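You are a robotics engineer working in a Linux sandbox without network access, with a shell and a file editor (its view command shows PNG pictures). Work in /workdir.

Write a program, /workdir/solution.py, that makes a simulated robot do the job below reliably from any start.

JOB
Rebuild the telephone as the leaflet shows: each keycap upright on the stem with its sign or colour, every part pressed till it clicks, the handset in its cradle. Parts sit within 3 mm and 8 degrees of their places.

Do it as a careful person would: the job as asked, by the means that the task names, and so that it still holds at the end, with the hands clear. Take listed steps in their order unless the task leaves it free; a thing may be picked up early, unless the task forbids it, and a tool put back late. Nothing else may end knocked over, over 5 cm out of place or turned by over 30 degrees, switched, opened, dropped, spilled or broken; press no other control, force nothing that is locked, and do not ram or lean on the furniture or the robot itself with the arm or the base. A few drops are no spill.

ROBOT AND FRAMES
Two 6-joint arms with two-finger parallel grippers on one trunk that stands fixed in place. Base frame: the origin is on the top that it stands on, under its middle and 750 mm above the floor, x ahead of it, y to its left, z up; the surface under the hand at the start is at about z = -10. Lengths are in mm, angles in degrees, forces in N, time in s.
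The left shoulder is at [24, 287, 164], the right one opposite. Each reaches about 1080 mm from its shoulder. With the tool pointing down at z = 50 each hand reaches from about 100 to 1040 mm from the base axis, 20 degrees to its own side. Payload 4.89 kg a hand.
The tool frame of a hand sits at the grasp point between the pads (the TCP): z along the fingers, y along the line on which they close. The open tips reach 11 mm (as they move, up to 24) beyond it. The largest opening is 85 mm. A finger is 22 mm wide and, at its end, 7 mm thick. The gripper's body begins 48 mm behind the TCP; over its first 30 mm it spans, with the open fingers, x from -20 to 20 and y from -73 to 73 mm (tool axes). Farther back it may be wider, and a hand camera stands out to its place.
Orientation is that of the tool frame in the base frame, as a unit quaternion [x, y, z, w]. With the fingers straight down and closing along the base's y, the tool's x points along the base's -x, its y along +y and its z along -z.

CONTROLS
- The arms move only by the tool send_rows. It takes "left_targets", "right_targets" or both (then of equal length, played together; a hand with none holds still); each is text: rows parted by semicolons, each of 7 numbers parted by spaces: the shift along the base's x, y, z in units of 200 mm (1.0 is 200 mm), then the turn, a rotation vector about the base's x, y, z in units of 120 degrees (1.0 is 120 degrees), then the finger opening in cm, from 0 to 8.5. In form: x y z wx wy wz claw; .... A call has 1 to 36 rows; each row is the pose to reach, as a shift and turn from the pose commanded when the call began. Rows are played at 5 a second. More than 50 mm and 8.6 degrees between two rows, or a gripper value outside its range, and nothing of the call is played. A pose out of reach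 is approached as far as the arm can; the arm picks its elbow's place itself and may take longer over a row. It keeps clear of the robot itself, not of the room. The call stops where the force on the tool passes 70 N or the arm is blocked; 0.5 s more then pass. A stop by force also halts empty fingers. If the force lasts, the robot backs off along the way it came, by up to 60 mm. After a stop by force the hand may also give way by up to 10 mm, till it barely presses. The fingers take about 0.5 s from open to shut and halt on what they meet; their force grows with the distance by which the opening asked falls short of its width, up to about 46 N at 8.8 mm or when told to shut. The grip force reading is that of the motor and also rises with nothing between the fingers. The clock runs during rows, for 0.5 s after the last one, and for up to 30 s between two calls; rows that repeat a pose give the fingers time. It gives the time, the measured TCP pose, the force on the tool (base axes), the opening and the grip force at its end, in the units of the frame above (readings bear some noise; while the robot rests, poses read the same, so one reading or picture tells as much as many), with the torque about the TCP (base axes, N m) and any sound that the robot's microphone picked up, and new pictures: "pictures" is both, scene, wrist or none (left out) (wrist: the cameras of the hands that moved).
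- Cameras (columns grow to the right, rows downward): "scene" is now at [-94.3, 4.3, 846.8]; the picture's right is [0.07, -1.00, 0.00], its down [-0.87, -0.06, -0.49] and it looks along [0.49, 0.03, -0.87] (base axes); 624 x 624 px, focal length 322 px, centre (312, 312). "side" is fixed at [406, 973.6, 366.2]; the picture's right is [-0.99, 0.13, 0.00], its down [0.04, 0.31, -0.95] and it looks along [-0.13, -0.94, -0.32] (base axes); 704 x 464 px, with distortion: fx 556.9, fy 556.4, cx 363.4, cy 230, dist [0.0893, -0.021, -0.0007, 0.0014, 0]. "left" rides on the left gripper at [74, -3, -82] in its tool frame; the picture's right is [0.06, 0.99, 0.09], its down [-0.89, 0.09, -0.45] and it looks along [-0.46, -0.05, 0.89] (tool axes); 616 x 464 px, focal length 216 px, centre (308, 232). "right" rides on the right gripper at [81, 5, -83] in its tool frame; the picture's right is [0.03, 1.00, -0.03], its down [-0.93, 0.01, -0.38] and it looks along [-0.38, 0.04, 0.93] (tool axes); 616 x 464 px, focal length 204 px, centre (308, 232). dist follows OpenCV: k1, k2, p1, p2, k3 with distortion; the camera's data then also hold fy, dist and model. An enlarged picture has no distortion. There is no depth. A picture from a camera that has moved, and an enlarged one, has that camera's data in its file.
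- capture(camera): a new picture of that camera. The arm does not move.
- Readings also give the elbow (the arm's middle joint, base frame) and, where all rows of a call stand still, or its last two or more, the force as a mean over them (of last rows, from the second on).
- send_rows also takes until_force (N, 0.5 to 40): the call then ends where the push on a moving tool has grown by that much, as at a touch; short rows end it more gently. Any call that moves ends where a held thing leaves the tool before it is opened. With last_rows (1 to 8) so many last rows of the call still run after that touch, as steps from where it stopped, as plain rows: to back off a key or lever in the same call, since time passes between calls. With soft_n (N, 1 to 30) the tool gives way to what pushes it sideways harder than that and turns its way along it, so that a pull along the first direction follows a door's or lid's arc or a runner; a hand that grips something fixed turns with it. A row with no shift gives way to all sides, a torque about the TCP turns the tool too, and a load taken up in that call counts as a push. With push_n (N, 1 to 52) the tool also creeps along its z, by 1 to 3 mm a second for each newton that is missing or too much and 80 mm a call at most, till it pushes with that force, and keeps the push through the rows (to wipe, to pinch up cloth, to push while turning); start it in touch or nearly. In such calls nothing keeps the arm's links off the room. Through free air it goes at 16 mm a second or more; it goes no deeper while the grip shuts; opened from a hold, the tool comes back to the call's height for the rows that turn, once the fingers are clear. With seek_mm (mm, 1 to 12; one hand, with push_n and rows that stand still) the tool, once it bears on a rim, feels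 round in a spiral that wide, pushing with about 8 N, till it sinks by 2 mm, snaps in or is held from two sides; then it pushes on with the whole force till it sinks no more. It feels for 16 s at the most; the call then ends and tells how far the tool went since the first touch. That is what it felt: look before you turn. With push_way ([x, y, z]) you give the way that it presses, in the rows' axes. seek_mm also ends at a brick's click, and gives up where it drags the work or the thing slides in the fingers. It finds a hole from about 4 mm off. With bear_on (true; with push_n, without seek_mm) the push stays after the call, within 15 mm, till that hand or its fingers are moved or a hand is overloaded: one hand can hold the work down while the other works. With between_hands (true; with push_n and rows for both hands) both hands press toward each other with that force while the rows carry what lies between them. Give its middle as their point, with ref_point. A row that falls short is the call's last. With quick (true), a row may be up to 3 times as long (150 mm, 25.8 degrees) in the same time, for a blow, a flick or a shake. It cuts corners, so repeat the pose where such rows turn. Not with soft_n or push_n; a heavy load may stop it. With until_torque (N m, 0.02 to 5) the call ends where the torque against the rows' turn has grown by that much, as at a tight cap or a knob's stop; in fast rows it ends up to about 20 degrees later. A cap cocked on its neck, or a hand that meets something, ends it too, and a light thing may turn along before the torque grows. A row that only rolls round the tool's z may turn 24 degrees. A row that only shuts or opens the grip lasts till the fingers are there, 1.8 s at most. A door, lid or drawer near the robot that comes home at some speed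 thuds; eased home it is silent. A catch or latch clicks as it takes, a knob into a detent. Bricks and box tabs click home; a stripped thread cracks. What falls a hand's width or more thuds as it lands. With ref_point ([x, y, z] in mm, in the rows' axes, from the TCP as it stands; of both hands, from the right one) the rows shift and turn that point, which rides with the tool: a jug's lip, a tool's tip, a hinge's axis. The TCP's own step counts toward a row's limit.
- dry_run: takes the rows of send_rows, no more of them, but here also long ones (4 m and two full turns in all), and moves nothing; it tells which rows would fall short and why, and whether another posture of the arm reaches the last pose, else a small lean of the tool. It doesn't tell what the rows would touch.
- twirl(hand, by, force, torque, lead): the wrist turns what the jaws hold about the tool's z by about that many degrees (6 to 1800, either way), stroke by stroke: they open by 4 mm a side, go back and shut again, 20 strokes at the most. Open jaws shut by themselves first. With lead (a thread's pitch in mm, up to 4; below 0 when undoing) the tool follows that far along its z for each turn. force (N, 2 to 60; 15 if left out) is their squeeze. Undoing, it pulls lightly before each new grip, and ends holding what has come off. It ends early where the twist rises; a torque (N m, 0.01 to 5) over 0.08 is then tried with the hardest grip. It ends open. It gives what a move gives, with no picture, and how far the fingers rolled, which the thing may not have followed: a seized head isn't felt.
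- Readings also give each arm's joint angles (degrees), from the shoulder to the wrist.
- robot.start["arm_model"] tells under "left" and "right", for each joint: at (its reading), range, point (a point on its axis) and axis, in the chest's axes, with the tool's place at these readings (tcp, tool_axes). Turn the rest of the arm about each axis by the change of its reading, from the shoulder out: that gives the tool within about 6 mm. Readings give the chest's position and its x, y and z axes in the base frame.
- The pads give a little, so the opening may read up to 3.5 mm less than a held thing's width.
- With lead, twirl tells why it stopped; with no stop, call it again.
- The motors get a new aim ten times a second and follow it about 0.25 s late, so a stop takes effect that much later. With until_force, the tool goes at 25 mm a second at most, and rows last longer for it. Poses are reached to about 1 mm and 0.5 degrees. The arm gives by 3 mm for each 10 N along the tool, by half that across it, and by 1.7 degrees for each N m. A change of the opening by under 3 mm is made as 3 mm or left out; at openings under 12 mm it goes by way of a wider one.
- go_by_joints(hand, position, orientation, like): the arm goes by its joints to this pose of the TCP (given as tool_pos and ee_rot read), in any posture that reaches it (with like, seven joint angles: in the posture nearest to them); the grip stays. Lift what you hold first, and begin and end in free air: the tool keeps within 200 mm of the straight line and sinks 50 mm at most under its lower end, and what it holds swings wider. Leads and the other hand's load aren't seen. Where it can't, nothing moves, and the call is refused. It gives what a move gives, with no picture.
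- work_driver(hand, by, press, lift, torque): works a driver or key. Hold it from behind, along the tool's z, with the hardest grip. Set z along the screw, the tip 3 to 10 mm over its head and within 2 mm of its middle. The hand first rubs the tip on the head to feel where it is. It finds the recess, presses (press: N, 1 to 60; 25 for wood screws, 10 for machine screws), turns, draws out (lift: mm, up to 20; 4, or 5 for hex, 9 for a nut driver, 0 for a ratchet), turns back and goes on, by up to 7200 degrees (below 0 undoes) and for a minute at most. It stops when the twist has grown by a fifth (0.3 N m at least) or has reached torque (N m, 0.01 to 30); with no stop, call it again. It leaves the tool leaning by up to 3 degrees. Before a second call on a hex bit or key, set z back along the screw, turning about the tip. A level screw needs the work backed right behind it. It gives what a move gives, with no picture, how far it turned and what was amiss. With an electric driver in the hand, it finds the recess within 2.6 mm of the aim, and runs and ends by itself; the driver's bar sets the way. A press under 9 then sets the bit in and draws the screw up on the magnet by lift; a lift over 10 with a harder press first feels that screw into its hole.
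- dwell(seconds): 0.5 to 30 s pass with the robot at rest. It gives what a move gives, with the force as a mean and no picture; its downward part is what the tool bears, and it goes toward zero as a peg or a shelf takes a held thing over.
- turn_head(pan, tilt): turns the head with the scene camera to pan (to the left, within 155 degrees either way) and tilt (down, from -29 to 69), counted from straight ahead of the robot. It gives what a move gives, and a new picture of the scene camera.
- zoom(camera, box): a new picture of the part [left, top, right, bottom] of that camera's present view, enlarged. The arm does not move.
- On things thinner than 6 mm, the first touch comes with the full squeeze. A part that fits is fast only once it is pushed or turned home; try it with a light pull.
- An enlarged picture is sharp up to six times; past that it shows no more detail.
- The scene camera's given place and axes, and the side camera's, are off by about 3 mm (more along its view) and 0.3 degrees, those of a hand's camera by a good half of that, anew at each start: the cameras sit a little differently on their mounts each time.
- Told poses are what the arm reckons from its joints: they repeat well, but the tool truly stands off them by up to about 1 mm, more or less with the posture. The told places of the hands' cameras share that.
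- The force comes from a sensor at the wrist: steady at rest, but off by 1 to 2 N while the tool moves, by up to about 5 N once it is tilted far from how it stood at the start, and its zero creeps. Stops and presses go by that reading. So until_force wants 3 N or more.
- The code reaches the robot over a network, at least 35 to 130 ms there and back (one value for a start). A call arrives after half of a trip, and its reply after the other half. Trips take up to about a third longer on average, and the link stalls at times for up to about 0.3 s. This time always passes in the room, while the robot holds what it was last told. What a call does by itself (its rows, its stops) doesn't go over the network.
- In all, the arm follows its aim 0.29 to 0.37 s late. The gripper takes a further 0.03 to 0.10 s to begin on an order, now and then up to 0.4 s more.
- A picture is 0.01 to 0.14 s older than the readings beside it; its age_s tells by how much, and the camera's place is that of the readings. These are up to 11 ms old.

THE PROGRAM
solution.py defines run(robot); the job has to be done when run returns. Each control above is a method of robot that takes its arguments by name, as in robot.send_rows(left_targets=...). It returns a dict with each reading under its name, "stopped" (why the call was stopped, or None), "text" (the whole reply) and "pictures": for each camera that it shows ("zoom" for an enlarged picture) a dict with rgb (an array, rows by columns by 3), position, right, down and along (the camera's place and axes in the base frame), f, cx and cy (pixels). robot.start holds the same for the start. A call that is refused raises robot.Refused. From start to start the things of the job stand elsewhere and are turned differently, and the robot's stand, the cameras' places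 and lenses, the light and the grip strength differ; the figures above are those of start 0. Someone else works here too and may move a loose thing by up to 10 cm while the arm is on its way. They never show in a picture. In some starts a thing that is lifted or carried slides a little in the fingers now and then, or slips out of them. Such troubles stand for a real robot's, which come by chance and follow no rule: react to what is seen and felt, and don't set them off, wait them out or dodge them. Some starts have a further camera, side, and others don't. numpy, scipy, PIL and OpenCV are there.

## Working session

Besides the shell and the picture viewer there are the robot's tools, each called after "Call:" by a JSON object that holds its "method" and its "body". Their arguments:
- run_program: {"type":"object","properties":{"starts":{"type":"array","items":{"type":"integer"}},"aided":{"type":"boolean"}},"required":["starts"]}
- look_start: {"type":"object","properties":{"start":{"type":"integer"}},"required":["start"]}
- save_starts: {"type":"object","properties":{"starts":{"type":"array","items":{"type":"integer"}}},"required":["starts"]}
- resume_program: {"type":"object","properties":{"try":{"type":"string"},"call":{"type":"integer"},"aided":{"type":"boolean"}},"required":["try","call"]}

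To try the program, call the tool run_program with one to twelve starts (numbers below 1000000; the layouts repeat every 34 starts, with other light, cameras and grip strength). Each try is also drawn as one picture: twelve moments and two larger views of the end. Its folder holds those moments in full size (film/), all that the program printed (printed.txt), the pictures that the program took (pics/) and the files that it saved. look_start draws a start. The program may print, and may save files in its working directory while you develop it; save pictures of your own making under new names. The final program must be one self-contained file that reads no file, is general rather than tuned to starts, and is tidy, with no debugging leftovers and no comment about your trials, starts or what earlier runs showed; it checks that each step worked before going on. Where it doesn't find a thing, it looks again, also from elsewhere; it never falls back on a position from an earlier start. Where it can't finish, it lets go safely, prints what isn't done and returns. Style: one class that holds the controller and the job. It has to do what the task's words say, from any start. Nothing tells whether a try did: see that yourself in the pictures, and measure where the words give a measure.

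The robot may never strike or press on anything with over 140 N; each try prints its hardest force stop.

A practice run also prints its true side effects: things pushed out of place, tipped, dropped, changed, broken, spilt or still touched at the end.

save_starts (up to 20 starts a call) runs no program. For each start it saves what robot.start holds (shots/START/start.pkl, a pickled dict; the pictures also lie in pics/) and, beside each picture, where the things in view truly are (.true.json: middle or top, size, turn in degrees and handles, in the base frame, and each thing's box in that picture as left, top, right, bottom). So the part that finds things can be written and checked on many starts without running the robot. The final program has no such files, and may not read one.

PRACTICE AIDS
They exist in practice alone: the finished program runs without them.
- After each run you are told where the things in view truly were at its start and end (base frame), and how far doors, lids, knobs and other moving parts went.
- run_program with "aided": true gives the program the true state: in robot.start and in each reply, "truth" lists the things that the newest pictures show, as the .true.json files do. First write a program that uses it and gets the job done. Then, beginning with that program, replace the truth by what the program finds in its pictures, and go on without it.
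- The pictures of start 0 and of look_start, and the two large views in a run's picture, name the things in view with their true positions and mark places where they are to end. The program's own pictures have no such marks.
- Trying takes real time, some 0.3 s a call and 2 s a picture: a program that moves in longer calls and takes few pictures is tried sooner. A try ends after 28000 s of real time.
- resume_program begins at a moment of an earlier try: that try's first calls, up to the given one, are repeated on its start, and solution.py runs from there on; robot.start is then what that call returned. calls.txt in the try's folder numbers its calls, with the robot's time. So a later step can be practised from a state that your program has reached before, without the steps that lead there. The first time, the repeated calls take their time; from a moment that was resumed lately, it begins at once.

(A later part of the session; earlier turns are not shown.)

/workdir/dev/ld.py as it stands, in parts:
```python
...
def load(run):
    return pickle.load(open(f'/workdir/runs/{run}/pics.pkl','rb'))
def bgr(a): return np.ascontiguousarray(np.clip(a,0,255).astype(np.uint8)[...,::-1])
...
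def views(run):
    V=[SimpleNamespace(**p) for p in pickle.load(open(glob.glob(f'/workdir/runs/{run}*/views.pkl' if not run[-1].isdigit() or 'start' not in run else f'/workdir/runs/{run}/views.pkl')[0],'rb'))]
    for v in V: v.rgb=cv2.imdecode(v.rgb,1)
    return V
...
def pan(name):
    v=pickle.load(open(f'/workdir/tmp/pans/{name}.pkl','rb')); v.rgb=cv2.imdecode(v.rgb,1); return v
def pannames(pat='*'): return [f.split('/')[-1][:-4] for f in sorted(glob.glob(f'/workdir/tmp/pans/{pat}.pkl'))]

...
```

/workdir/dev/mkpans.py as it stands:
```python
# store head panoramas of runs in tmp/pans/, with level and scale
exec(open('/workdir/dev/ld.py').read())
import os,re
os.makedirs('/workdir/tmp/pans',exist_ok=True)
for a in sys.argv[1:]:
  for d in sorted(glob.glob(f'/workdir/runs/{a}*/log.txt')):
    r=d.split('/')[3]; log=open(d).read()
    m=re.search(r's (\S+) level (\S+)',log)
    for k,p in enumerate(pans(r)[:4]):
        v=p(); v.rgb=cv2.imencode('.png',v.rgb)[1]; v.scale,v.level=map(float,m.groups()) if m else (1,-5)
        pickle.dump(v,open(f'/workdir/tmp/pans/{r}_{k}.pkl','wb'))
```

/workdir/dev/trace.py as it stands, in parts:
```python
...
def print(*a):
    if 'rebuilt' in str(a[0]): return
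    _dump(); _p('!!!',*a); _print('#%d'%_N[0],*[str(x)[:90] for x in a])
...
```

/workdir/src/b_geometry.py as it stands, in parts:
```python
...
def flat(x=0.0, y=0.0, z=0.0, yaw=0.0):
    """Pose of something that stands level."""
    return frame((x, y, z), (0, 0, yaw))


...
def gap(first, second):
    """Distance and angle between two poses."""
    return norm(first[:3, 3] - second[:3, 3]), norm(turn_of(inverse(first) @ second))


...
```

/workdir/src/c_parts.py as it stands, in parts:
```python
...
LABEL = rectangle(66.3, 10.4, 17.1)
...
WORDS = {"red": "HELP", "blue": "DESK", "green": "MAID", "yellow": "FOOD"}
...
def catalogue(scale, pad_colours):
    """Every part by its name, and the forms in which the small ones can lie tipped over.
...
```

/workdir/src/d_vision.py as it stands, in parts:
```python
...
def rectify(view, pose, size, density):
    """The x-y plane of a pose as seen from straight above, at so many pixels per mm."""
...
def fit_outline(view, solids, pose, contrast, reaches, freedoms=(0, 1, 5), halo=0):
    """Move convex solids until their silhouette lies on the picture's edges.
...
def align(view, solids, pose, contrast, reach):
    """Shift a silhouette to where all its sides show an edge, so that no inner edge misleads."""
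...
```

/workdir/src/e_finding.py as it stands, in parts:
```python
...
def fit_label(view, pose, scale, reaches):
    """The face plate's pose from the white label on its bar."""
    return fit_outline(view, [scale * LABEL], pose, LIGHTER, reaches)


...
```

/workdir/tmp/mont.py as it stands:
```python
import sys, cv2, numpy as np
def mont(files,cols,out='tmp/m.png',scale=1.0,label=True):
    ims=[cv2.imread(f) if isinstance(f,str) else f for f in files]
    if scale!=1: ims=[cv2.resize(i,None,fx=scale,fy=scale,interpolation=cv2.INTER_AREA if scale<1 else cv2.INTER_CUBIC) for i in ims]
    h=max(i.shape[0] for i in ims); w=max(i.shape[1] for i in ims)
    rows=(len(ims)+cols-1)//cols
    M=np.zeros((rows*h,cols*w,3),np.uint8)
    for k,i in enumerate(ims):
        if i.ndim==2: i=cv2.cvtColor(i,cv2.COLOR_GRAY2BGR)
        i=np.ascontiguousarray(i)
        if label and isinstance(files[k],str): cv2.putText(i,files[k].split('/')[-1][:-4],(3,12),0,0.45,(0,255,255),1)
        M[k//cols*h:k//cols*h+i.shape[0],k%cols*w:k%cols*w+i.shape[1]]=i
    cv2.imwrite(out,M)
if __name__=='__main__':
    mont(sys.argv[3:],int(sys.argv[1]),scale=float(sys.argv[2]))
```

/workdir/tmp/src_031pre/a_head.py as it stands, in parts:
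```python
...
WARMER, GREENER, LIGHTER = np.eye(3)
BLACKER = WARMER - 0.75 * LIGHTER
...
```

Call:
{"method": "run_program", "body": {"starts": [53,68,69,70,72,79,81,84], "aided": true}}

```text
start 53: the program ran to its end; ended at 550 s after 363 calls; force stops 0; side effects: none; picture: runs/032_start53/film.png
truly, at the start (base frame, mm): telephone base middle [279.0, -4.0, 17.0], turned -92.0 degrees; washed handset middle [268.0, 454.0, 15.0], turned -100.0 degrees; one keycap middle [198.0, 151.0, 5.0], turned 13.0 degrees; two keycap middle [60.0, -115.0, 5.0], turned 115.0 degrees; three keycap middle [405.0, -263.0, 5.0], turned 4.0 degrees; four keycap middle [92.0, -149.0, 5.0], turned -160.0 degrees; five keycap middle [191.0, -159.0, 5.0], turned -92.0 degrees; six keycap middle [8.0, -209.0, 5.0], turned -9.0 degrees; seven keycap middle [90.0, 161.0, 5.0], turned -102.0 degrees; eight keycap middle [99.0, -312.0, 5.0], turned -38.0 degrees; nine keycap middle [169.0, 225.0, 5.0], turned -25.0 degrees; star keycap middle [421.0, 114.0, 5.0], turned -100.0 degrees; zero keycap middle [45.0, 191.0, 5.0], turned -64.0 degrees; hash keycap middle [138.0, 37.0, 5.0], turned -80.0 degrees; help keycap middle [53.0, -193.0, 5.0], turned -121.0 degrees; reception keycap middle [245.0, 194.0, 5.0], turned 57.0 degrees
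truly, at the end (base frame, mm): telephone base middle [279.0, -4.0, 17.0], turned -92.0 degrees; washed handset middle [282.0, 63.0, 44.0], turned -92.0 degrees; one keycap middle [277.0, -8.0, 35.0], turned -91.0 degrees; two keycap middle [276.0, -38.0, 35.0], turned -92.0 degrees; three keycap middle [275.0, -67.0, 35.0], turned -92.0 degrees; four keycap middle [254.0, -7.0, 35.0], turned -92.0 degrees; five keycap middle [253.0, -37.0, 35.0], turned -92.0 degrees; six keycap middle [252.0, -66.0, 35.0], turned -91.0 degrees; seven keycap middle [230.0, -7.0, 35.0], turned -92.0 degrees; eight keycap middle [229.0, -36.0, 35.0], turned -91.0 degrees; nine keycap middle [228.0, -66.0, 35.0], turned -92.0 degrees; star keycap middle [206.0, -6.0, 35.0], turned -92.0 degrees; zero keycap middle [205.0, -35.0, 35.0], turned -92.0 degrees; hash keycap middle [205.0, -65.0, 35.0], turned -92.0 degrees; help keycap middle [333.0, -1.0, 35.0], turned -92.0 degrees; reception keycap middle [332.0, -26.0, 35.0], turned -92.0 degrees
seated 20 t=550 real=510 cpu=37

start 68: the program ran to its end; ended at 691 s after 475 calls; force stops 1, the hardest at 70 N; side effects: none; picture: runs/032_start68/film.png
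truly, at the start (base frame, mm): telephone base middle [316.0, 115.0, 10.0], turned -87.0 degrees; washed handset middle [453.0, 411.0, 7.0], turned -177.0 degrees; one keycap middle [259.0, 357.0, -3.0], turned 57.0 degrees; two keycap middle [171.0, 416.0, -3.0], turned -175.0 degrees; three keycap middle [411.0, -35.0, -3.0], turned -83.0 degrees; four keycap middle [196.0, 345.0, -3.0], turned 63.0 degrees; five keycap middle [179.0, 114.0, -3.0], turned -23.0 degrees; six keycap middle [467.0, -46.0, -3.0], turned -5.0 degrees; seven keycap middle [279.0, -202.0, -3.0], turned 145.0 degrees; eight keycap middle [138.0, 22.0, -3.0], turned -39.0 degrees; nine keycap middle [284.0, 315.0, -3.0], turned -89.0 degrees; star keycap middle [151.0, 288.0, -3.0], turned 52.0 degrees; zero keycap middle [267.0, -29.0, -3.0], turned -37.0 degrees; hash keycap middle [330.0, 447.0, -3.0], turned 140.0 degrees; help keycap middle [224.0, -44.0, -3.0], turned -146.0 degrees; reception keycap middle [96.0, 242.0, -3.0], turned -123.0 degrees
truly, at the end (base frame, mm): telephone base middle [313.0, 107.0, 10.0], turned -85.0 degrees; washed handset middle [306.0, 179.0, 39.0], turned 95.0 degrees; one keycap middle [311.0, 102.0, 29.0], turned -85.0 degrees; two keycap middle [314.0, 70.0, 29.0], turned -84.0 degrees; three keycap middle [317.0, 39.0, 29.0], turned -84.0 degrees; four keycap middle [286.0, 100.0, 29.0], turned -85.0 degrees; five keycap middle [289.0, 68.0, 29.0], turned -85.0 degrees; six keycap middle [291.0, 36.0, 29.0], turned -84.0 degrees; seven keycap middle [260.0, 98.0, 29.0], turned -85.0 degrees; eight keycap middle [263.0, 66.0, 29.0], turned -85.0 degrees; nine keycap middle [266.0, 34.0, 29.0], turned -85.0 degrees; star keycap middle [235.0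, 95.0, 29.0], turned -86.0 degrees; hash keycap middle [241.0, 32.0, 29.0], turned -84.0 degrees; help keycap middle [370.0, 118.0, 29.0], turned -85.0 degrees; reception keycap middle [372.0, 90.0, 29.0], turned -85.0 degrees; housekeeping keycap middle [375.0, 62.0, 29.0], turned -85.0 degrees
#208 9: the telephone is not where it was
#349 hook cap: stopped in row 1 (right hand): the force on the tool passed its limit at 70 N (t
#352 hook cap: it is not where it was
#373 hook cap: it is not where it was
seated 20 t=691 real=685 cpu=95

start 69: the program ran to its end; ended at 570 s after 376 calls; force stops 0; side effects: none; picture: runs/032_start69/film.png
truly, at the start (base frame, mm): telephone base middle [326.0, -39.0, 12.0], turned -93.0 degrees; washed handset middle [463.0, 354.0, 9.0], turned 13.0 degrees; one keycap middle [130.0, 114.0, -1.0], turned 158.0 degrees; two keycap middle [155.0, 241.0, -1.0], turned 23.0 degrees; three keycap middle [422.0, -272.0, -1.0], turned 48.0 degrees; four keycap middle [94.0, -159.0, -1.0], turned -72.0 degrees; five keycap middle [104.0, 306.0, -1.0], turned 179.0 degrees; six keycap middle [254.0, 230.0, -1.0], turned -124.0 degrees; seven keycap middle [211.0, 130.0, -1.0], turned 114.0 degrees; eight keycap middle [445.0, 125.0, -1.0], turned -131.0 degrees; nine keycap middle [417.0, -217.0, -1.0], turned -135.0 degrees; star keycap middle [95.0, 213.0, -1.0], turned 123.0 degrees; zero keycap middle [260.0, 164.0, -1.0], turned -30.0 degrees; hash keycap middle [226.0, -232.0, -1.0], turned 46.0 degrees; help keycap middle [166.0, -38.0, -1.0], turned -109.0 degrees; reception keycap middle [367.0, 159.0, -1.0], turned -133.0 degrees
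truly, at the end (base frame, mm): telephone base middle [325.0, -41.0, 12.0], turned -92.0 degrees; washed handset middle [328.0, 26.0, 39.0], turned -92.0 degrees; one keycap middle [323.0, -46.0, 29.0], turned -91.0 degrees; two keycap middle [322.0, -76.0, 29.0], turned -92.0 degrees; three keycap middle [321.0, -106.0, 29.0], turned -92.0 degrees; four keycap middle [299.0, -45.0, 29.0], turned -92.0 degrees; five keycap middle [298.0, -75.0, 29.0], turned -92.0 degrees; six keycap middle [297.0, -105.0, 29.0], turned -92.0 degrees; seven keycap middle [275.0, -44.0, 29.0], turned -92.0 degrees; eight keycap middle [274.0, -74.0, 29.0], turned -92.0 degrees; nine keycap middle [273.0, -104.0, 29.0], turned -93.0 degrees; star keycap middle [251.0, -43.0, 29.0], turned -92.0 degrees; zero keycap middle [250.0, -73.0, 29.0], turned -92.0 degrees; hash keycap middle [249.0, -103.0, 29.0], turned -92.0 degrees; help keycap middle [380.0, -39.0, 29.0], turned -92.0 degrees; reception keycap middle [379.0, -65.0, 29.0], turned -92.0 degrees
#79 DESK: the fingers did not close on it squarely
seated 20 t=570 real=541 cpu=53

start 70: the program ran to its end; ended at 592 s after 383 calls; force stops 0; side effects: none; picture: runs/032_start70/film.png
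truly, at the start (base frame, mm): telephone base middle [303.0, 148.0, 15.0], turned -92.0 degrees; washed handset middle [264.0, 585.0, 12.0], turned 135.0 degrees; one keycap middle [322.0, 383.0, 2.0], turned -46.0 degrees; two keycap middle [435.0, -100.0, 2.0], turned 133.0 degrees; three keycap middle [122.0, 116.0, 2.0], turned -45.0 degrees; four keycap middle [199.0, -111.0, 2.0], turned -64.0 degrees; five keycap middle [110.0, 285.0, 2.0], turned -55.0 degrees; six keycap middle [153.0, 339.0, 2.0], turned -111.0 degrees; seven keycap middle [305.0, -65.0, 2.0], turned -98.0 degrees; eight keycap middle [67.0, 159.0, 2.0], turned 158.0 degrees; nine keycap middle [197.0, 426.0, 2.0], turned 82.0 degrees; star keycap middle [34.0, -98.0, 2.0], turned -63.0 degrees; zero keycap middle [266.0, 396.0, 2.0], turned 119.0 degrees; hash keycap middle [436.0, -322.0, 2.0], turned 104.0 degrees; help keycap middle [318.0, 448.0, 2.0], turned 15.0 degrees; reception keycap middle [424.0, 290.0, 2.0], turned -86.0 degrees
truly, at the end (base frame, mm): telephone base middle [305.0, 148.0, 15.0], turned -92.0 degrees; washed handset middle [308.0, 215.0, 42.0], turned 88.0 degrees; one keycap middle [303.0, 144.0, 32.0], turned -92.0 degrees; two keycap middle [301.0, 114.0, 32.0], turned -91.0 degrees; three keycap middle [300.0, 84.0, 32.0], turned -92.0 degrees; four keycap middle [279.0, 145.0, 32.0], turned -92.0 degrees; five keycap middle [278.0, 115.0, 32.0], turned -95.0 degrees; six keycap middle [277.0, 85.0, 32.0], turned -92.0 degrees; seven keycap middle [255.0, 146.0, 32.0], turned -92.0 degrees; eight keycap middle [254.0, 116.0, 32.0], turned -92.0 degrees; nine keycap middle [253.0, 86.0, 32.0], turned -92.0 degrees; star keycap middle [231.0, 146.0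, 32.0], turned -94.0 degrees; zero keycap middle [230.0, 117.0, 32.0], turned -92.0 degrees; hash keycap middle [229.0, 87.0, 32.0], turned -92.0 degrees; help keycap middle [359.0, 151.0, 32.0], turned -92.0 degrees; reception keycap middle [358.0, 125.0, 32.0], turned -92.0 degrees
#125 2: the fingers did not close on it squarely
seated 20 t=592 real=548 cpu=45

start 72: the program ran to its end; ended at 569 s after 374 calls; force stops 0; side effects: none; picture: runs/032_start72/film.png
truly, at the start (base frame, mm): telephone base middle [297.0, 10.0, 16.0], turned 15.0 degrees; washed handset middle [231.0, 369.0, 13.0], turned -91.0 degrees; one keycap middle [256.0, -358.0, 2.0], turned -78.0 degrees; two keycap middle [431.0, -270.0, 2.0], turned -143.0 degrees; three keycap middle [247.0, 199.0, 2.0], turned 23.0 degrees; four keycap middle [429.0, 263.0, 2.0], turned 129.0 degrees; five keycap middle [224.0, 148.0, 2.0], turned -175.0 degrees; six keycap middle [197.0, 256.0, 2.0], turned -19.0 degrees; seven keycap middle [153.0, -46.0, 2.0], turned -128.0 degrees; eight keycap middle [150.0, -155.0, 2.0], turned 68.0 degrees; nine keycap middle [393.0, 181.0, 2.0], turned -7.0 degrees; star keycap middle [321.0, -205.0, 2.0], turned 50.0 degrees; zero keycap middle [310.0, -170.0, 2.0], turned -43.0 degrees; hash keycap middle [135.0, 19.0, 2.0], turned -82.0 degrees; help keycap middle [11.0, 99.0, 2.0], turned -15.0 degrees; reception keycap middle [169.0, 206.0, 2.0], turned 48.0 degrees
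truly, at the end (base frame, mm): telephone base middle [298.0, 10.0, 16.0], turned 14.0 degrees; washed handset middle [226.0, -8.0, 46.0], turned -167.0 degrees; one keycap middle [304.0, 9.0, 35.0], turned 14.0 degrees; two keycap middle [336.0, 17.0, 35.0], turned 14.0 degrees; three keycap middle [368.0, 25.0, 35.0], turned 14.0 degrees; four keycap middle [310.0, -17.0, 35.0], turned 14.0 degrees; five keycap middle [342.0, -9.0, 35.0], turned 13.0 degrees; six keycap middle [374.0, -1.0, 35.0], turned 14.0 degrees; seven keycap middle [316.0, -43.0, 35.0], turned 14.0 degrees; eight keycap middle [349.0, -35.0, 35.0], turned 14.0 degrees; nine keycap middle [381.0, -26.0, 35.0], turned 14.0 degrees; star keycap middle [323.0, -68.0, 35.0], turned 14.0 degrees; zero keycap middle [355.0, -60.0, 35.0], turned 15.0 degrees; hash keycap middle [387.0, -52.0, 35.0], turned 14.0 degrees; help keycap middle [278.0, 67.0, 35.0], turned 15.0 degrees; reception keycap middle [307.0, 74.0, 35.0], turned 14.0 degrees
seated 20 t=568 real=520 cpu=34

start 79: the program ran to its end; ended at 1560 s after 1209 calls; force stops 0; side effects: none; picture: runs/032_start79/film.png
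truly, at the start (base frame, mm): telephone base middle [358.0, -83.0, 12.0], turned -81.0 degrees; washed handset middle [467.0, 244.0, 9.0], turned 52.0 degrees; one keycap middle [491.0, -398.0, -1.0], turned -180.0 degrees; two keycap middle [204.0, -327.0, -1.0], turned 74.0 degrees; three keycap middle [330.0, 397.0, -1.0], turned 119.0 degrees; four keycap middle [106.0, -3.0, -1.0], turned -143.0 degrees; five keycap middle [290.0, 280.0, -1.0], turned -82.0 degrees; six keycap middle [154.0, -118.0, -1.0], turned 25.0 degrees; seven keycap middle [102.0, -108.0, -1.0], turned 133.0 degrees; eight keycap middle [271.0, 111.0, -1.0], turned -133.0 degrees; star keycap middle [313.0, -599.0, -1.0], turned -34.0 degrees; zero keycap middle [197.0, -261.0, -1.0], turned -34.0 degrees; hash keycap middle [119.0, 165.0, -1.0], turned -173.0 degrees; help keycap middle [121.0, -310.0, -1.0], turned -52.0 degrees; reception keycap middle [204.0, -120.0, -1.0], turned -144.0 degrees; housekeeping keycap middle [183.0, 71.0, -1.0], turned 106.0 degrees
truly, at the end (base frame, mm): telephone base middle [356.0, -84.0, 12.0], turned -81.0 degrees; washed handset middle [467.0, 244.0, 9.0], turned 52.0 degrees; one keycap middle [355.0, -89.0, 30.0], turned -81.0 degrees; two keycap middle [360.0, -120.0, 30.0], turned -81.0 degrees; three keycap middle [365.0, -151.0, 30.0], turned -80.0 degrees; four keycap middle [330.0, -93.0, 30.0], turned -81.0 degrees; five keycap middle [335.0, -124.0, 30.0], turned -82.0 degrees; six keycap middle [340.0, -155.0, 30.0], turned -80.0 degrees; seven keycap middle [305.0, -97.0, 30.0], turned -81.0 degrees; eight keycap middle [310.0, -128.0, 30.0], turned -81.0 degrees; nine keycap middle [315.0, -159.0, 30.0], turned -80.0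 degrees; star keycap middle [281.0, -101.0, 30.0], turned -81.0 degrees; zero keycap middle [286.0, -132.0, 30.0], turned -81.0 degrees; hash keycap middle [291.0, -163.0, 30.0], turned -81.0 degrees; help keycap middle [411.0, -70.0, 30.0], turned -81.0 degrees; reception keycap middle [416.0, -97.0, 30.0], turned -81.0 degrees
#290 0: it is not where it was
#326 face plate: it is not where it was
#347 face plate: it is not where it was
#472 face plate: it is nowhere to be seen
#597 face plate: it is nowhere to be seen
#722 face plate: it is nowhere to be seen
#833 face plate: no hand can get at it
#958 face plate: it is nowhere to be seen
#1083 face plate: it is nowhere to be seen
#1208 face plate: it is nowhere to be seen
#1209 Not mounted: face plate, knob, hook cap, handset.
seated 16 t=1560 real=1756 cpu=621

start 81: the program ran to its end; ended at 587 s after 368 calls; force stops 0; side effects: none; picture: runs/032_start81/film.png
truly, at the start (base frame, mm): telephone base middle [313.0, -24.0, 13.0], turned -94.0 degrees; washed handset middle [318.0, 361.0, 9.0], turned -56.0 degrees; one keycap middle [434.0, 206.0, -2.0], turned -156.0 degrees; two keycap middle [436.0, 129.0, -2.0], turned 70.0 degrees; three keycap middle [266.0, -232.0, -2.0], turned 140.0 degrees; four keycap middle [185.0, 370.0, -2.0], turned 174.0 degrees; five keycap middle [256.0, 195.0, -2.0], turned 137.0 degrees; six keycap middle [329.0, 146.0, -2.0], turned -19.0 degrees; seven keycap middle [52.0, 110.0, -2.0], turned 6.0 degrees; eight keycap middle [207.0, -415.0, -2.0], turned 127.0 degrees; nine keycap middle [107.0, -107.0, -2.0], turned 174.0 degrees; star keycap middle [77.0, 42.0, -2.0], turned -80.0 degrees; zero keycap middle [397.0, -207.0, -2.0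], turned 79.0 degrees; hash keycap middle [451.0, -196.0, -2.0], turned -98.0 degrees; help keycap middle [26.0, -121.0, -2.0], turned -109.0 degrees; reception keycap middle [218.0, -206.0, -2.0], turned 98.0 degrees
truly, at the end (base frame, mm): telephone base middle [311.0, -24.0, 13.0], turned -94.0 degrees; washed handset middle [317.0, 53.0, 43.0], turned -94.0 degrees; one keycap middle [309.0, -29.0, 32.0], turned -94.0 degrees; two keycap middle [306.0, -63.0, 32.0], turned -93.0 degrees; three keycap middle [304.0, -97.0, 32.0], turned -94.0 degrees; four keycap middle [282.0, -27.0, 32.0], turned -95.0 degrees; five keycap middle [279.0, -61.0, 32.0], turned -95.0 degrees; six keycap middle [277.0, -95.0, 32.0], turned -93.0 degrees; seven keycap middle [255.0, -25.0, 32.0], turned -94.0 degrees; eight keycap middle [252.0, -59.0, 32.0], turned -94.0 degrees; nine keycap middle [250.0, -93.0, 32.0], turned -94.0 degrees; star keycap middle [228.0, -23.0, 32.0], turned -94.0 degrees; zero keycap middle [225.0, -57.0, 32.0], turned -94.0 degrees; hash keycap middle [223.0, -91.0, 32.0], turned -94.0 degrees; help keycap middle [373.0, -23.0, 32.0], turned -94.0 degrees; reception keycap middle [371.0, -52.0, 32.0], turned -94.0 degrees
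seated 20 t=587 real=557 cpu=61

start 84: the program ran to its end; ended at 585 s after 380 calls; force stops 1, the hardest at 70 N; side effects: none; picture: runs/032_start84/film.png
truly, at the start (base frame, mm): telephone base middle [194.0, 90.0, 16.0], turned -179.0 degrees; washed handset middle [373.0, 443.0, 13.0], turned 85.0 degrees; one keycap middle [443.0, 20.0, 3.0], turned 162.0 degrees; two keycap middle [149.0, 277.0, 3.0], turned 113.0 degrees; three keycap middle [331.0, 88.0, 3.0], turned 79.0 degrees; four keycap middle [278.0, 564.0, 3.0], turned -127.0 degrees; five keycap middle [462.0, 518.0, 3.0], turned 77.0 degrees; six keycap middle [432.0, -66.0, 3.0], turned 142.0 degrees; seven keycap middle [356.0, 145.0, 3.0], turned -11.0 degrees; eight keycap middle [191.0, -67.0, 3.0], turned -76.0 degrees; star keycap middle [391.0, 317.0, 3.0], turned 115.0 degrees; zero keycap middle [210.0, 360.0, 3.0], turned 136.0 degrees; hash keycap middle [336.0, 196.0, 3.0], turned 120.0 degrees; help keycap middle [22.0, -110.0, 3.0], turned 46.0 degrees; reception keycap middle [393.0, 162.0, 3.0], turned 16.0 degrees; housekeeping keycap middle [309.0, -197.0, 3.0], turned -142.0 degrees
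truly, at the end (base frame, mm): telephone base middle [190.0, 93.0, 16.0], turned -179.0 degrees; washed handset middle [259.0, 94.0, 44.0], turned 1.0 degrees; one keycap middle [185.0, 95.0, 34.0], turned -179.0 degrees; two keycap middle [154.0, 95.0, 34.0], turned -180.0 degrees; three keycap middle [123.0, 94.0, 34.0], turned -179.0 degrees; four keycap middle [184.0, 120.0, 34.0], turned -179.0 degrees; five keycap middle [154.0, 119.0, 34.0], turned -179.0 degrees; six keycap middle [123.0, 119.0, 34.0], turned -177.0 degrees; seven keycap middle [184.0, 144.0, 34.0], turned -178.0 degrees; eight keycap middle [153.0, 144.0, 34.0], turned -179.0 degrees; star keycap middle [184.0, 169.0, 34.0], turned -179.0 degrees; zero keycap middle [153.0, 168.0, 34.0], turned -179.0 degrees; hash keycap middle [122.0, 168.0, 34.0], turned -179.0 degrees; help keycap middle [195.0, 37.0, 34.0], turned -179.0 degrees; reception keycap middle [168.0, 37.0, 34.0], turned -179.0 degrees; housekeeping keycap middle [141.0, 37.0, 34.0], turned -179.0 degrees
#80 FOOD: the fingers did not close on it squarely
#165 3: stopped in row 1 (left hand): the force on the tool passed its limit at 70 N (the readi
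seated 20 t=585 real=532 cpu=45
```

```bash
cd /workdir && python dev/mkpans.py 032 >/dev/null 2>&1; rm -rf runs/032*/pics; grep -B14 -A4 '!!! 3: stopped' runs/032_start84/log.txt | cut -c1-330; echo ------; grep -B22 -A12 '!!! hook cap: stopped' runs/032_start68/log.txt | cut -c1-330
```

```text
      #158 t=228.2 l n=1 [127.4, 117.2, 54.9] F [-4.1, 0.1, 1.0] w 17.5   
      #159 t=229.5 l n=2 [127.9, 117.2, 54.9] F [-0.6, 0.3, 0.2] w 21.2   
      #160 t=230.7 l n=2 [127.9, 117.4, 88.1] F [-0.1, 0.6, -0.6] w 21.2   
  > mount 3
  > approach 3
      #161 t=234.9 l n=15 [332.3, 88.5, 88.7] F [-1.1, 0.4, 0.3] w 26.5   
  > measure 3
      pic 35 #162
      examine 3 (331.0 88.3 -3.8|78.7) 0.990
  < approach left w 17.3 lean -0 cost 3.6 direct True
  > pick
      #163 t=236.9 l n=5 [331.5, 89.1, 40.2] F [-0.4, 0.1, 0.6] w 26.5   
      #164 t=238.7 l n=5 [331.2, 88.8, 24.6] F [-1.0, -0.2, -0.1] w 26.5   
      #165 t=239.6 l n=2 [331.1, 88.9, 24.9] F [-0.2, -0.2, 0.5] w 17.2  stopped in row 1 (left hand): the force on the tool passed its limit at 70 N (the readings are from after the stop); the commanded pose is now the measured one {'stopped in row 1 (left hand)': 'the force on the tool passed its limit at 70 N (the readings ar
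!!! 3: stopped in row 1 (left hand): the force on the tool passed its limit at 70 N (the readings are from after the stop); the commanded pose is now the measured one
      #166 t=240.9 l n=3 [331.0, 88.7, 88.8] F [-0.3, 0.7, -0.5] w 17.2   
  > mount 3
  > approach 3
      #167 t=242.7 l n=3 [330.8, 87.9, 87.9] F [-0.9, 0.5, -0.2] w 26.0   
------
      #336 t=456.3 r n=1 [343.7, 73.9, 53.9] F [-5.8, -6.2, 29.7] w 16.0   
      #337 t=457.2 r n=1 [343.6, 73.2, 53.9] F [-0.9, 1.1, 1.0] w 16.0   
      #338 t=458.4 r n=2 [343.5, 73.2, 53.9] F [-0.3, -0.2, 0.2] w 20.1   
      #339 t=459.9 r n=4 [343.5, 73.1, 140.9] F [0.5, 0.1, 0.2] w 20.1   
  > press_from_above face plate
      #340 t=461.4 r n=4 [343.6, 73.0, 88.3] F [-0.1, 0.6, 0.3] w 0.0   
      #341 t=463.6 r n=8 [343.4, 73.2, 64.9] F [-0.4, 0.2, 1.7] w 0.0  stopped in row 8 (right hand): the force on the tool changed by as much as was asked; the commanded pose now lies on the row's line, as far along as the tool got {'stopped in row 8 (right hand)': "the force on the tool changed by as much as was asked; the com
  > press 56
      #342 t=465.7 r n=7 [343.1, 73.3, 63.3] F [-8.4, -10.3, 45.4] w 0.0 snap  
      #343 t=466.5 r n=1 [343.1, 73.3, 63.5] F [-0.2, -0.3, 3.5] w 0.0   
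      #344 t=467.6 r n=2 [343.1, 73.5, 87.5] F [-0.1, -0.1, 0.1] w 0.0   
  > mount hook cap
  > approach hook cap
      #345 t=470.9 r n=7 [181.8, -80.5, 82.3] F [0.4, -0.1, 0.4] w 24.8   
  > measure hook cap
      pic 83 #346
      examine hook cap (182.4 -81.4 -9.4|77.7) 0.989
  < approach right w 16.0 lean -0 cost 2.7 direct True
  > pick
      #347 t=473.0 r n=5 [181.9, -81.6, 34.3] F [-0.1, 0.1, 0.5] w 24.8   
      #348 t=474.7 r n=5 [182.3, -81.2, 18.9] F [-0.1, 0.0, 0.7] w 24.8   
      #349 t=475.5 r n=2 [182.3, -81.2, 19.1] F [0.3, -0.1, 1.4] w 16.0  stopped in row 1 (right hand): the force on the tool passed its limit at 70 N (the readings are from after the stop); the commanded pose is now the measured one {'stopped in row 1 (right hand)': 'the force on the tool passed its limit at 70 N (the readings 
!!! hook cap: stopped in row 1 (right hand): the force on the tool passed its limit at 70 N (the readings are from after the stop); the commanded pose is now the measured one
      #350 t=476.8 r n=3 [182.0, -81.7, 83.1] F [0.0, -0.2, -0.5] w 16.0   
  > mount hook cap
  > approach hook cap
      #351 t=479.3 r n=3 [182.1, -81.7, 82.8] F [0.6, -0.2, 0.0] w 24.8   
  > measure hook cap
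      pic 84 #352
      examine hook cap (173.3 -77.0 -9.4|46.4) 0.653
!!! hook cap: it is not where it was
  > survey
  > park
      route via 2
      #353 t=486.9 r n=23 [-73.9, -175.5, 704.8] F [0.3, 0.0, -0.1] w 19.7   
```

```bash
cd /workdir && grep -E '!!!|fit_large|< survey|> search|> mount face' runs/032_start79/log.txt | cut -c1-260 | tail -42
```

```text
  < survey phone (360.5 -119.1 27.0|-80.8) s 0.978 missing [] {'FOOD': '(355.2 193.0 -5.0|-157.3)', 'handset': '(464.4 243.8 -5.0|51.8)', 'DESK': '(204.7 -120.3 -5.0|-144.5)', 'HELP': '(122.5 -310.3 -5.0|-51.6)', '4': '(105.9 -4.4 -5.0|-142.1)', '#': '(118.5 1
!!! 0: it is not where it was
  < survey phone (359.6 -120.2 24.0|-80.8) s 0.982 missing [] {'handset': '(464.9 244.5 -7.5|51.8)', 'hook cap': '(223.4 212.8 -7.5|43.7)', '0': '(273.9 -314.0 -7.5|-41.5)', 'knob': '(174.4 -199.7 -7.5|0.0)', 'face plate': '(387.6 -323.0 -7.5|-171.3)'}
  > mount face plate
      fit_large (384.5 -305.1 -7.5|-172.0) 0.000
!!! face plate: it is not where it was
  < survey phone (359.6 -120.2 24.0|-80.8) s 0.982 missing [] {'face plate': '(383.1 -301.1 -7.5|8.7)', 'handset': '(464.9 244.5 -7.5|51.8)', 'hook cap': '(223.3 212.7 -7.5|43.3)', 'knob': '(174.4 -199.7 -7.5|0.0)'}
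  > mount face plate
      fit_large (376.4 -274.3 -7.5|8.2) 0.677
!!! face plate: it is not where it was
  < survey phone (359.6 -120.2 24.0|-80.8) s 0.982 missing ['face plate'] {'handset': '(464.9 244.5 -7.5|51.8)', 'hook cap': '(223.2 212.8 -7.5|42.8)', 'knob': '(174.4 -199.7 -7.5|0.0)'}
  > mount face plate
  > search face plate
!!! face plate: it is nowhere to be seen
  < survey phone (359.5 -120.2 24.0|-80.7) s 0.982 missing ['face plate'] {'handset': '(464.9 244.5 -7.5|51.8)', 'hook cap': '(223.3 212.7 -7.5|42.8)', 'knob': '(174.4 -199.7 -7.5|0.0)'}
  > mount face plate
  > search face plate
!!! face plate: it is nowhere to be seen
  < survey phone (359.6 -120.1 24.0|-80.7) s 0.982 missing ['face plate'] {'handset': '(464.9 244.5 -7.5|51.8)', 'hook cap': '(223.3 212.8 -7.5|42.9)', 'knob': '(174.4 -199.7 -7.5|0.0)'}
  > mount face plate
  > search face plate
!!! face plate: it is nowhere to be seen
  < survey phone (359.6 -120.2 24.0|-80.8) s 0.982 missing ['face plate'] {'handset': '(464.9 244.5 -7.5|51.8)', 'hook cap': '(223.3 212.7 -7.5|43.2)', 'knob': '(174.4 -199.7 -7.5|0.0)'}
  > mount face plate
  > search face plate
!!! face plate: no hand can get at it
  < survey phone (359.6 -120.2 24.0|-80.8) s 0.982 missing ['face plate'] {'handset': '(464.9 244.5 -7.5|51.8)', 'hook cap': '(223.3 212.7 -7.5|42.9)', 'knob': '(174.4 -199.7 -7.5|0.0)'}
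  > mount face plate
  > search face plate
!!! face plate: it is nowhere to be seen
  < survey phone (359.6 -120.2 24.0|-80.8) s 0.982 missing ['face plate'] {'handset': '(464.9 244.5 -7.5|51.8)', 'knob': '(174.4 -199.7 -7.5|0.0)', 'hook cap': '(223.3 212.7 -7.5|-136.3)'}
  > mount face plate
  > search face plate
!!! face plate: it is nowhere to be seen
  < survey phone (359.5 -120.2 24.0|-80.8) s 0.982 missing ['face plate'] {'handset': '(464.9 244.5 -7.5|51.8)', 'hook cap': '(223.2 212.7 -7.5|42.8)', 'knob': '(174.4 -199.7 -7.5|0.0)'}
  > mount face plate
  > search face plate
!!! face plate: it is nowhere to be seen
!!! Not mounted: face plate, knob, hook cap, handset.
```

```bash
cd /workdir && grep -B3 'fit_large' runs/032_start79/log.txt | cut -c1-150 | head -12; grep '< survey' runs/032_start79/log.txt | grep -o "'face plate': '[^']*'" ; python - <<'EOF'
exec(open('/workdir/dev/ld.py').read())
V=views('032_start79')
ims=[bgr(v.rgb) for v in V if v.n in (326,347)]
print(pannames('032_start79*'))
for k in (0,1,2,3):
    v=pan('032_start79_%d'%k)
    ims.append(cv2.resize(np.rot90(bgr(rectify(v,flat(380,-290,-7),(300,400),2))).copy(),(616,464)))
mont(ims,2)
EOF
```

```text
      #325 t=476.2 l n=7 [387.5, -322.9, 86.8] F [0.4, -0.5, -0.4] w 24.5   
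  > measure face plate
      pic 76 #326
      fit_large (384.5 -305.1 -7.5|-172.0) 0.000
--
      #346 t=501.3 l n=23 [382.8, -301.3, 87.4] F [-0.3, -0.3, -0.5] w 24.5   
  > measure face plate
      pic 77 #347
      fit_large (376.4 -274.3 -7.5|8.2) 0.677
'face plate': '(387.4 -322.1 -5.0|-171.3)'
'face plate': '(387.6 -323.0 -7.5|-171.3)'
'face plate': '(383.1 -301.1 -7.5|8.7)'
['032_start79_0', '032_start79_1', '032_start79_2', '032_start79_3']
```

View /workdir/tmp/m.png

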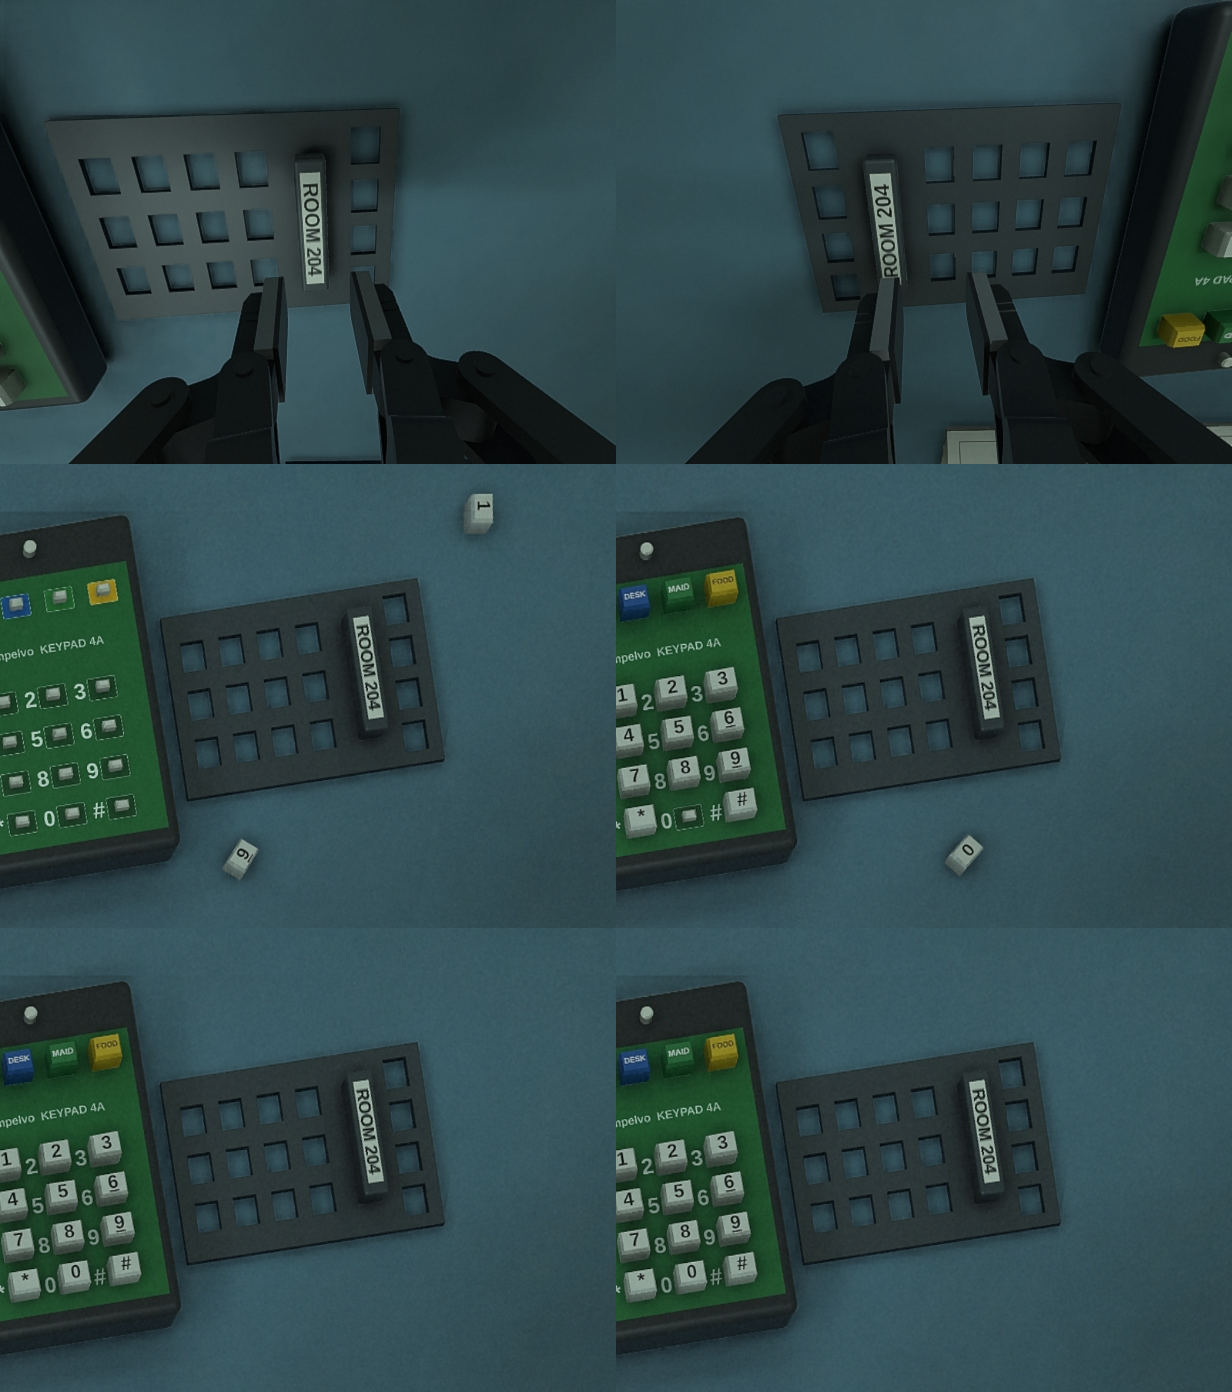

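```bash
cd /workdir && cat > dev/big.py <<'EOF'
exec(open('/workdir/dev/ld.py').read())
import re,os
def cases(name):
    f='/workdir/tmp/cases_%s.pkl'%name.replace(' ','_')
    if os.path.exists(f): return pickle.load(open(f,'rb'))
    out=[]
    for log in sorted(glob.glob('/workdir/runs/0[2-9]*/log.txt')):
        run=log.split('/')[-2]; t=open(log).read()
        M=re.findall(r'> measure %s\n\s+pic (\d+) #\d+\n\s+fit_large \((\S+) (\S+) (\S+)\|(\S+)\) (\S+)'%name,t)
        if M and os.path.exists(log[:-7]+'views.pkl'):
            V=views(run)
            for m in M: out.append((run,V[int(m[0])],flat(*map(float,m[1:5])),float(m[5])))
    pickle.dump(out,open(f,'wb')); return out
EOF
cat > tmp/t1.py <<'EOF'
exec(open('/workdir/dev/big.py').read())
def fit_plate(view, plate, pose, con):
    pose = align(view, [plate.scale * LABEL], pose, LIGHTER, 20)
    pose, ls = fit_label(view, pose, plate.scale, (3, 1.5, 0.8))
    return pose,ls,[[fit_outline(view, plate.solids, pose@flat(yaw=y), c, (3,3))[1] for y in (0,180)] for c in con]
rng=np.random.default_rng(0)
for run,v,p,c in cases('face plate'):
    part=catalogue(v.scale,list(WORDS))['face plate']
    g=p@flat(*rng.uniform(-4,4,2),0,rng.uniform(-2,2))
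    q,ls,sh=fit_plate(v,part,g,(BLACKER,WARMER,WARMER-.3*LIGHTER))
    print(run[:3],run[9:],'%.2f'%c,'%.1f %.1f'%gap(p,q),'%.2f'%ls,np.ravel(sh))
EOF
python tmp/t1.py
```

```text
028 0 1.00 0.1 0.0 1.00 [0.9  0.37 0.91 0.38 0.9  0.38]
028 3 0.99 0.0 0.0 1.00 [0.7  0.2  0.93 0.36 0.8  0.34]
028 4 1.00 0.1 0.0 1.00 [0.94 0.35 0.93 0.35 0.93 0.35]
030 37 1.00 0.0 0.0 1.00 [0.89 0.36 0.89 0.36 0.89 0.36]
030 39 1.00 0.0 0.0 1.00 [0.91 0.38 0.92 0.39 0.92 0.38]
030 40 1.00 0.0 0.0 1.00 [0.92 0.37 0.92 0.36 0.92 0.37]
030 41 1.00 0.0 0.0 1.00 [1.   0.4  1.   0.45 1.   0.43]
030 42 1.00 0.0 0.0 1.00 [0.95 0.39 0.93 0.36 0.94 0.39]
030 42 1.00 0.0 0.0 1.00 [0.89 0.36 0.93 0.39 0.92 0.36]
030 43 1.00 0.1 0.0 1.00 [0.94 0.39 0.92 0.36 0.92 0.36]
030 44 1.00 0.0 0.0 1.00 [1.   0.42 1.   0.44 1.   0.42]
030 46 1.00 0.1 0.0 1.00 [0.89 0.34 0.91 0.36 0.94 0.36]
031 48 1.00 0.1 0.0 1.00 [0.88 0.33 0.94 0.41 0.92 0.39]
031 49 1.00 0.1 0.0 1.00 [0.85 0.38 0.88 0.36 0.9  0.36]
031 49 1.00 0.0 0.0 1.00 [0.96 0.44 0.98 0.43 0.96 0.43]
031 51 1.00 0.0 0.0 1.00 [1.   0.42 1.   0.45 1.   0.44]
031 52 1.00 0.0 0.0 1.00 [0.89 0.36 0.93 0.39 0.91 0.36]
032 53 1.00 0.1 0.0 1.00 [0.93 0.36 0.9  0.35 0.92 0.36]
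032 68 1.00 0.0 0.0 1.00 [0.84 0.3  0.94 0.37 0.88 0.36]
032 69 1.00 0.0 0.0 1.00 [0.77 0.36 0.81 0.4  0.78 0.36]
032 70 1.00 0.0 0.0 1.00 [0.93 0.37 0.91 0.34 0.92 0.35]
032 72 1.00 0.1 0.0 1.00 [0.94 0.38 0.92 0.35 0.93 0.38]
032 79 0.00 17.7 0.3 1.00 [0.87 0.34 0.92 0.36 0.89 0.34]
032 79 0.68 9.6 0.0 0.33 [0.11 0.23 0.13 0.24 0.1  0.23]
032 81 1.00 0.1 0.0 1.00 [0.91 0.38 0.92 0.38 0.91 0.38]
032 84 1.00 0.0 0.0 1.00 [0.93 0.37 0.92 0.37 0.93 0.36]
```

```bash
cd /workdir && cat > tmp/t2.py <<'EOF'
exec(open('/workdir/dev/big.py').read())
def fit(view, part, pose, con):
    pose, _ = fit_outline(view, part.solids, pose, con, (12, 12, 6, 6, 3))
    pose = align(view, part.solids, pose, con, 30)
    return fit_outline(view, part.solids, pose, con, (3, 3))
rng=np.random.default_rng(0)
ims=[]
for run,v,p,c in cases('handset'):
    part=catalogue(v.scale,list(WORDS))['handset']
    G=[p@flat(*rng.uniform(-6,6,2),0,rng.uniform(-4,4)) for _ in range(4)]
    s=''
    for con in (BLACKER,WARMER-.3*LIGHTER,WARMER):
        R=[fit(v,part,g,con) for g in G]
        s+='| %.1f %.1f %.2f '%(*np.max([gap(p,r[0]) for r in R],axis=0),min(r[1] for r in R))
    print(run[:3],run[9:],'%.2f'%c,s)
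EOF
python tmp/t2.py
```

```text
028 0 0.99 | 0.0 0.0 0.98 | 0.1 0.0 0.98 | 0.7 0.0 0.95 
028 3 0.96 | 0.0 0.0 0.85 | 1.3 0.2 0.77 | 1.9 0.1 0.84 
028 4 0.95 | 0.0 0.0 0.86 | 0.1 0.0 0.83 | 0.9 0.2 0.61 
030 37 0.97 | 0.0 0.0 0.90 | 0.1 0.0 0.88 | 1.0 0.1 0.72 
030 39 1.00 | 0.1 0.0 0.99 | 0.1 0.0 0.99 | 0.8 0.1 0.91 
030 40 0.99 | 0.1 0.0 0.98 | 0.0 0.0 0.98 | 0.2 0.0 0.94 
030 41 0.99 | 0.0 0.0 0.97 | 0.1 0.0 0.98 | 0.5 0.0 0.90 
030 42 0.99 | 0.0 0.0 0.98 | 0.1 0.0 0.98 | 1.0 0.0 0.80 
030 43 0.99 | 0.0 0.0 0.98 | 0.1 0.0 0.98 | 0.7 0.2 0.80 
030 43 1.00 | 0.0 0.0 0.99 | 0.1 0.0 0.98 | 0.7 0.3 0.82 
030 43 0.99 | 0.0 0.0 0.98 | 0.1 0.1 0.98 | 1.0 0.2 0.86 
030 44 0.99 | 0.0 0.0 0.98 | 0.1 0.0 0.98 | 0.8 0.1 0.84 
030 46 0.99 | 0.0 0.0 0.98 | 0.1 0.0 0.97 | 1.2 0.1 0.79 
031 48 0.99 | 0.0 0.0 0.98 | 0.1 0.1 0.97 | 1.2 0.1 0.82 
031 49 0.99 | 0.0 0.0 0.98 | 0.1 0.0 0.98 | 0.8 0.0 0.82 
031 51 1.00 | 0.0 0.0 0.99 | 0.0 0.0 0.98 | 1.0 0.1 0.71 
031 52 0.99 | 0.0 0.0 0.98 | 0.1 0.0 0.98 | 0.4 0.1 0.91 
032 53 1.00 | 0.0 0.0 1.00 | 0.1 0.0 0.98 | 0.7 0.2 0.82 
032 68 1.00 | 0.0 0.0 0.99 | 0.1 0.0 0.98 | 0.6 0.0 0.90 
032 69 0.99 | 0.0 0.0 0.98 | 0.1 0.0 0.99 | 0.8 0.0 0.94 
032 70 0.99 | 0.0 0.0 0.98 | 0.0 0.0 0.98 | 0.4 0.1 0.94 
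032 72 0.95 | 0.0 0.0 0.84 | 0.1 0.0 0.84 | 1.0 0.3 0.72 
032 81 1.00 | 0.0 0.0 0.99 | 0.1 0.0 1.00 | 1.0 0.0 0.69 
032 84 0.99 | 0.0 0.0 0.98 | 0.1 0.0 0.98 | 0.8 0.1 0.77 
```

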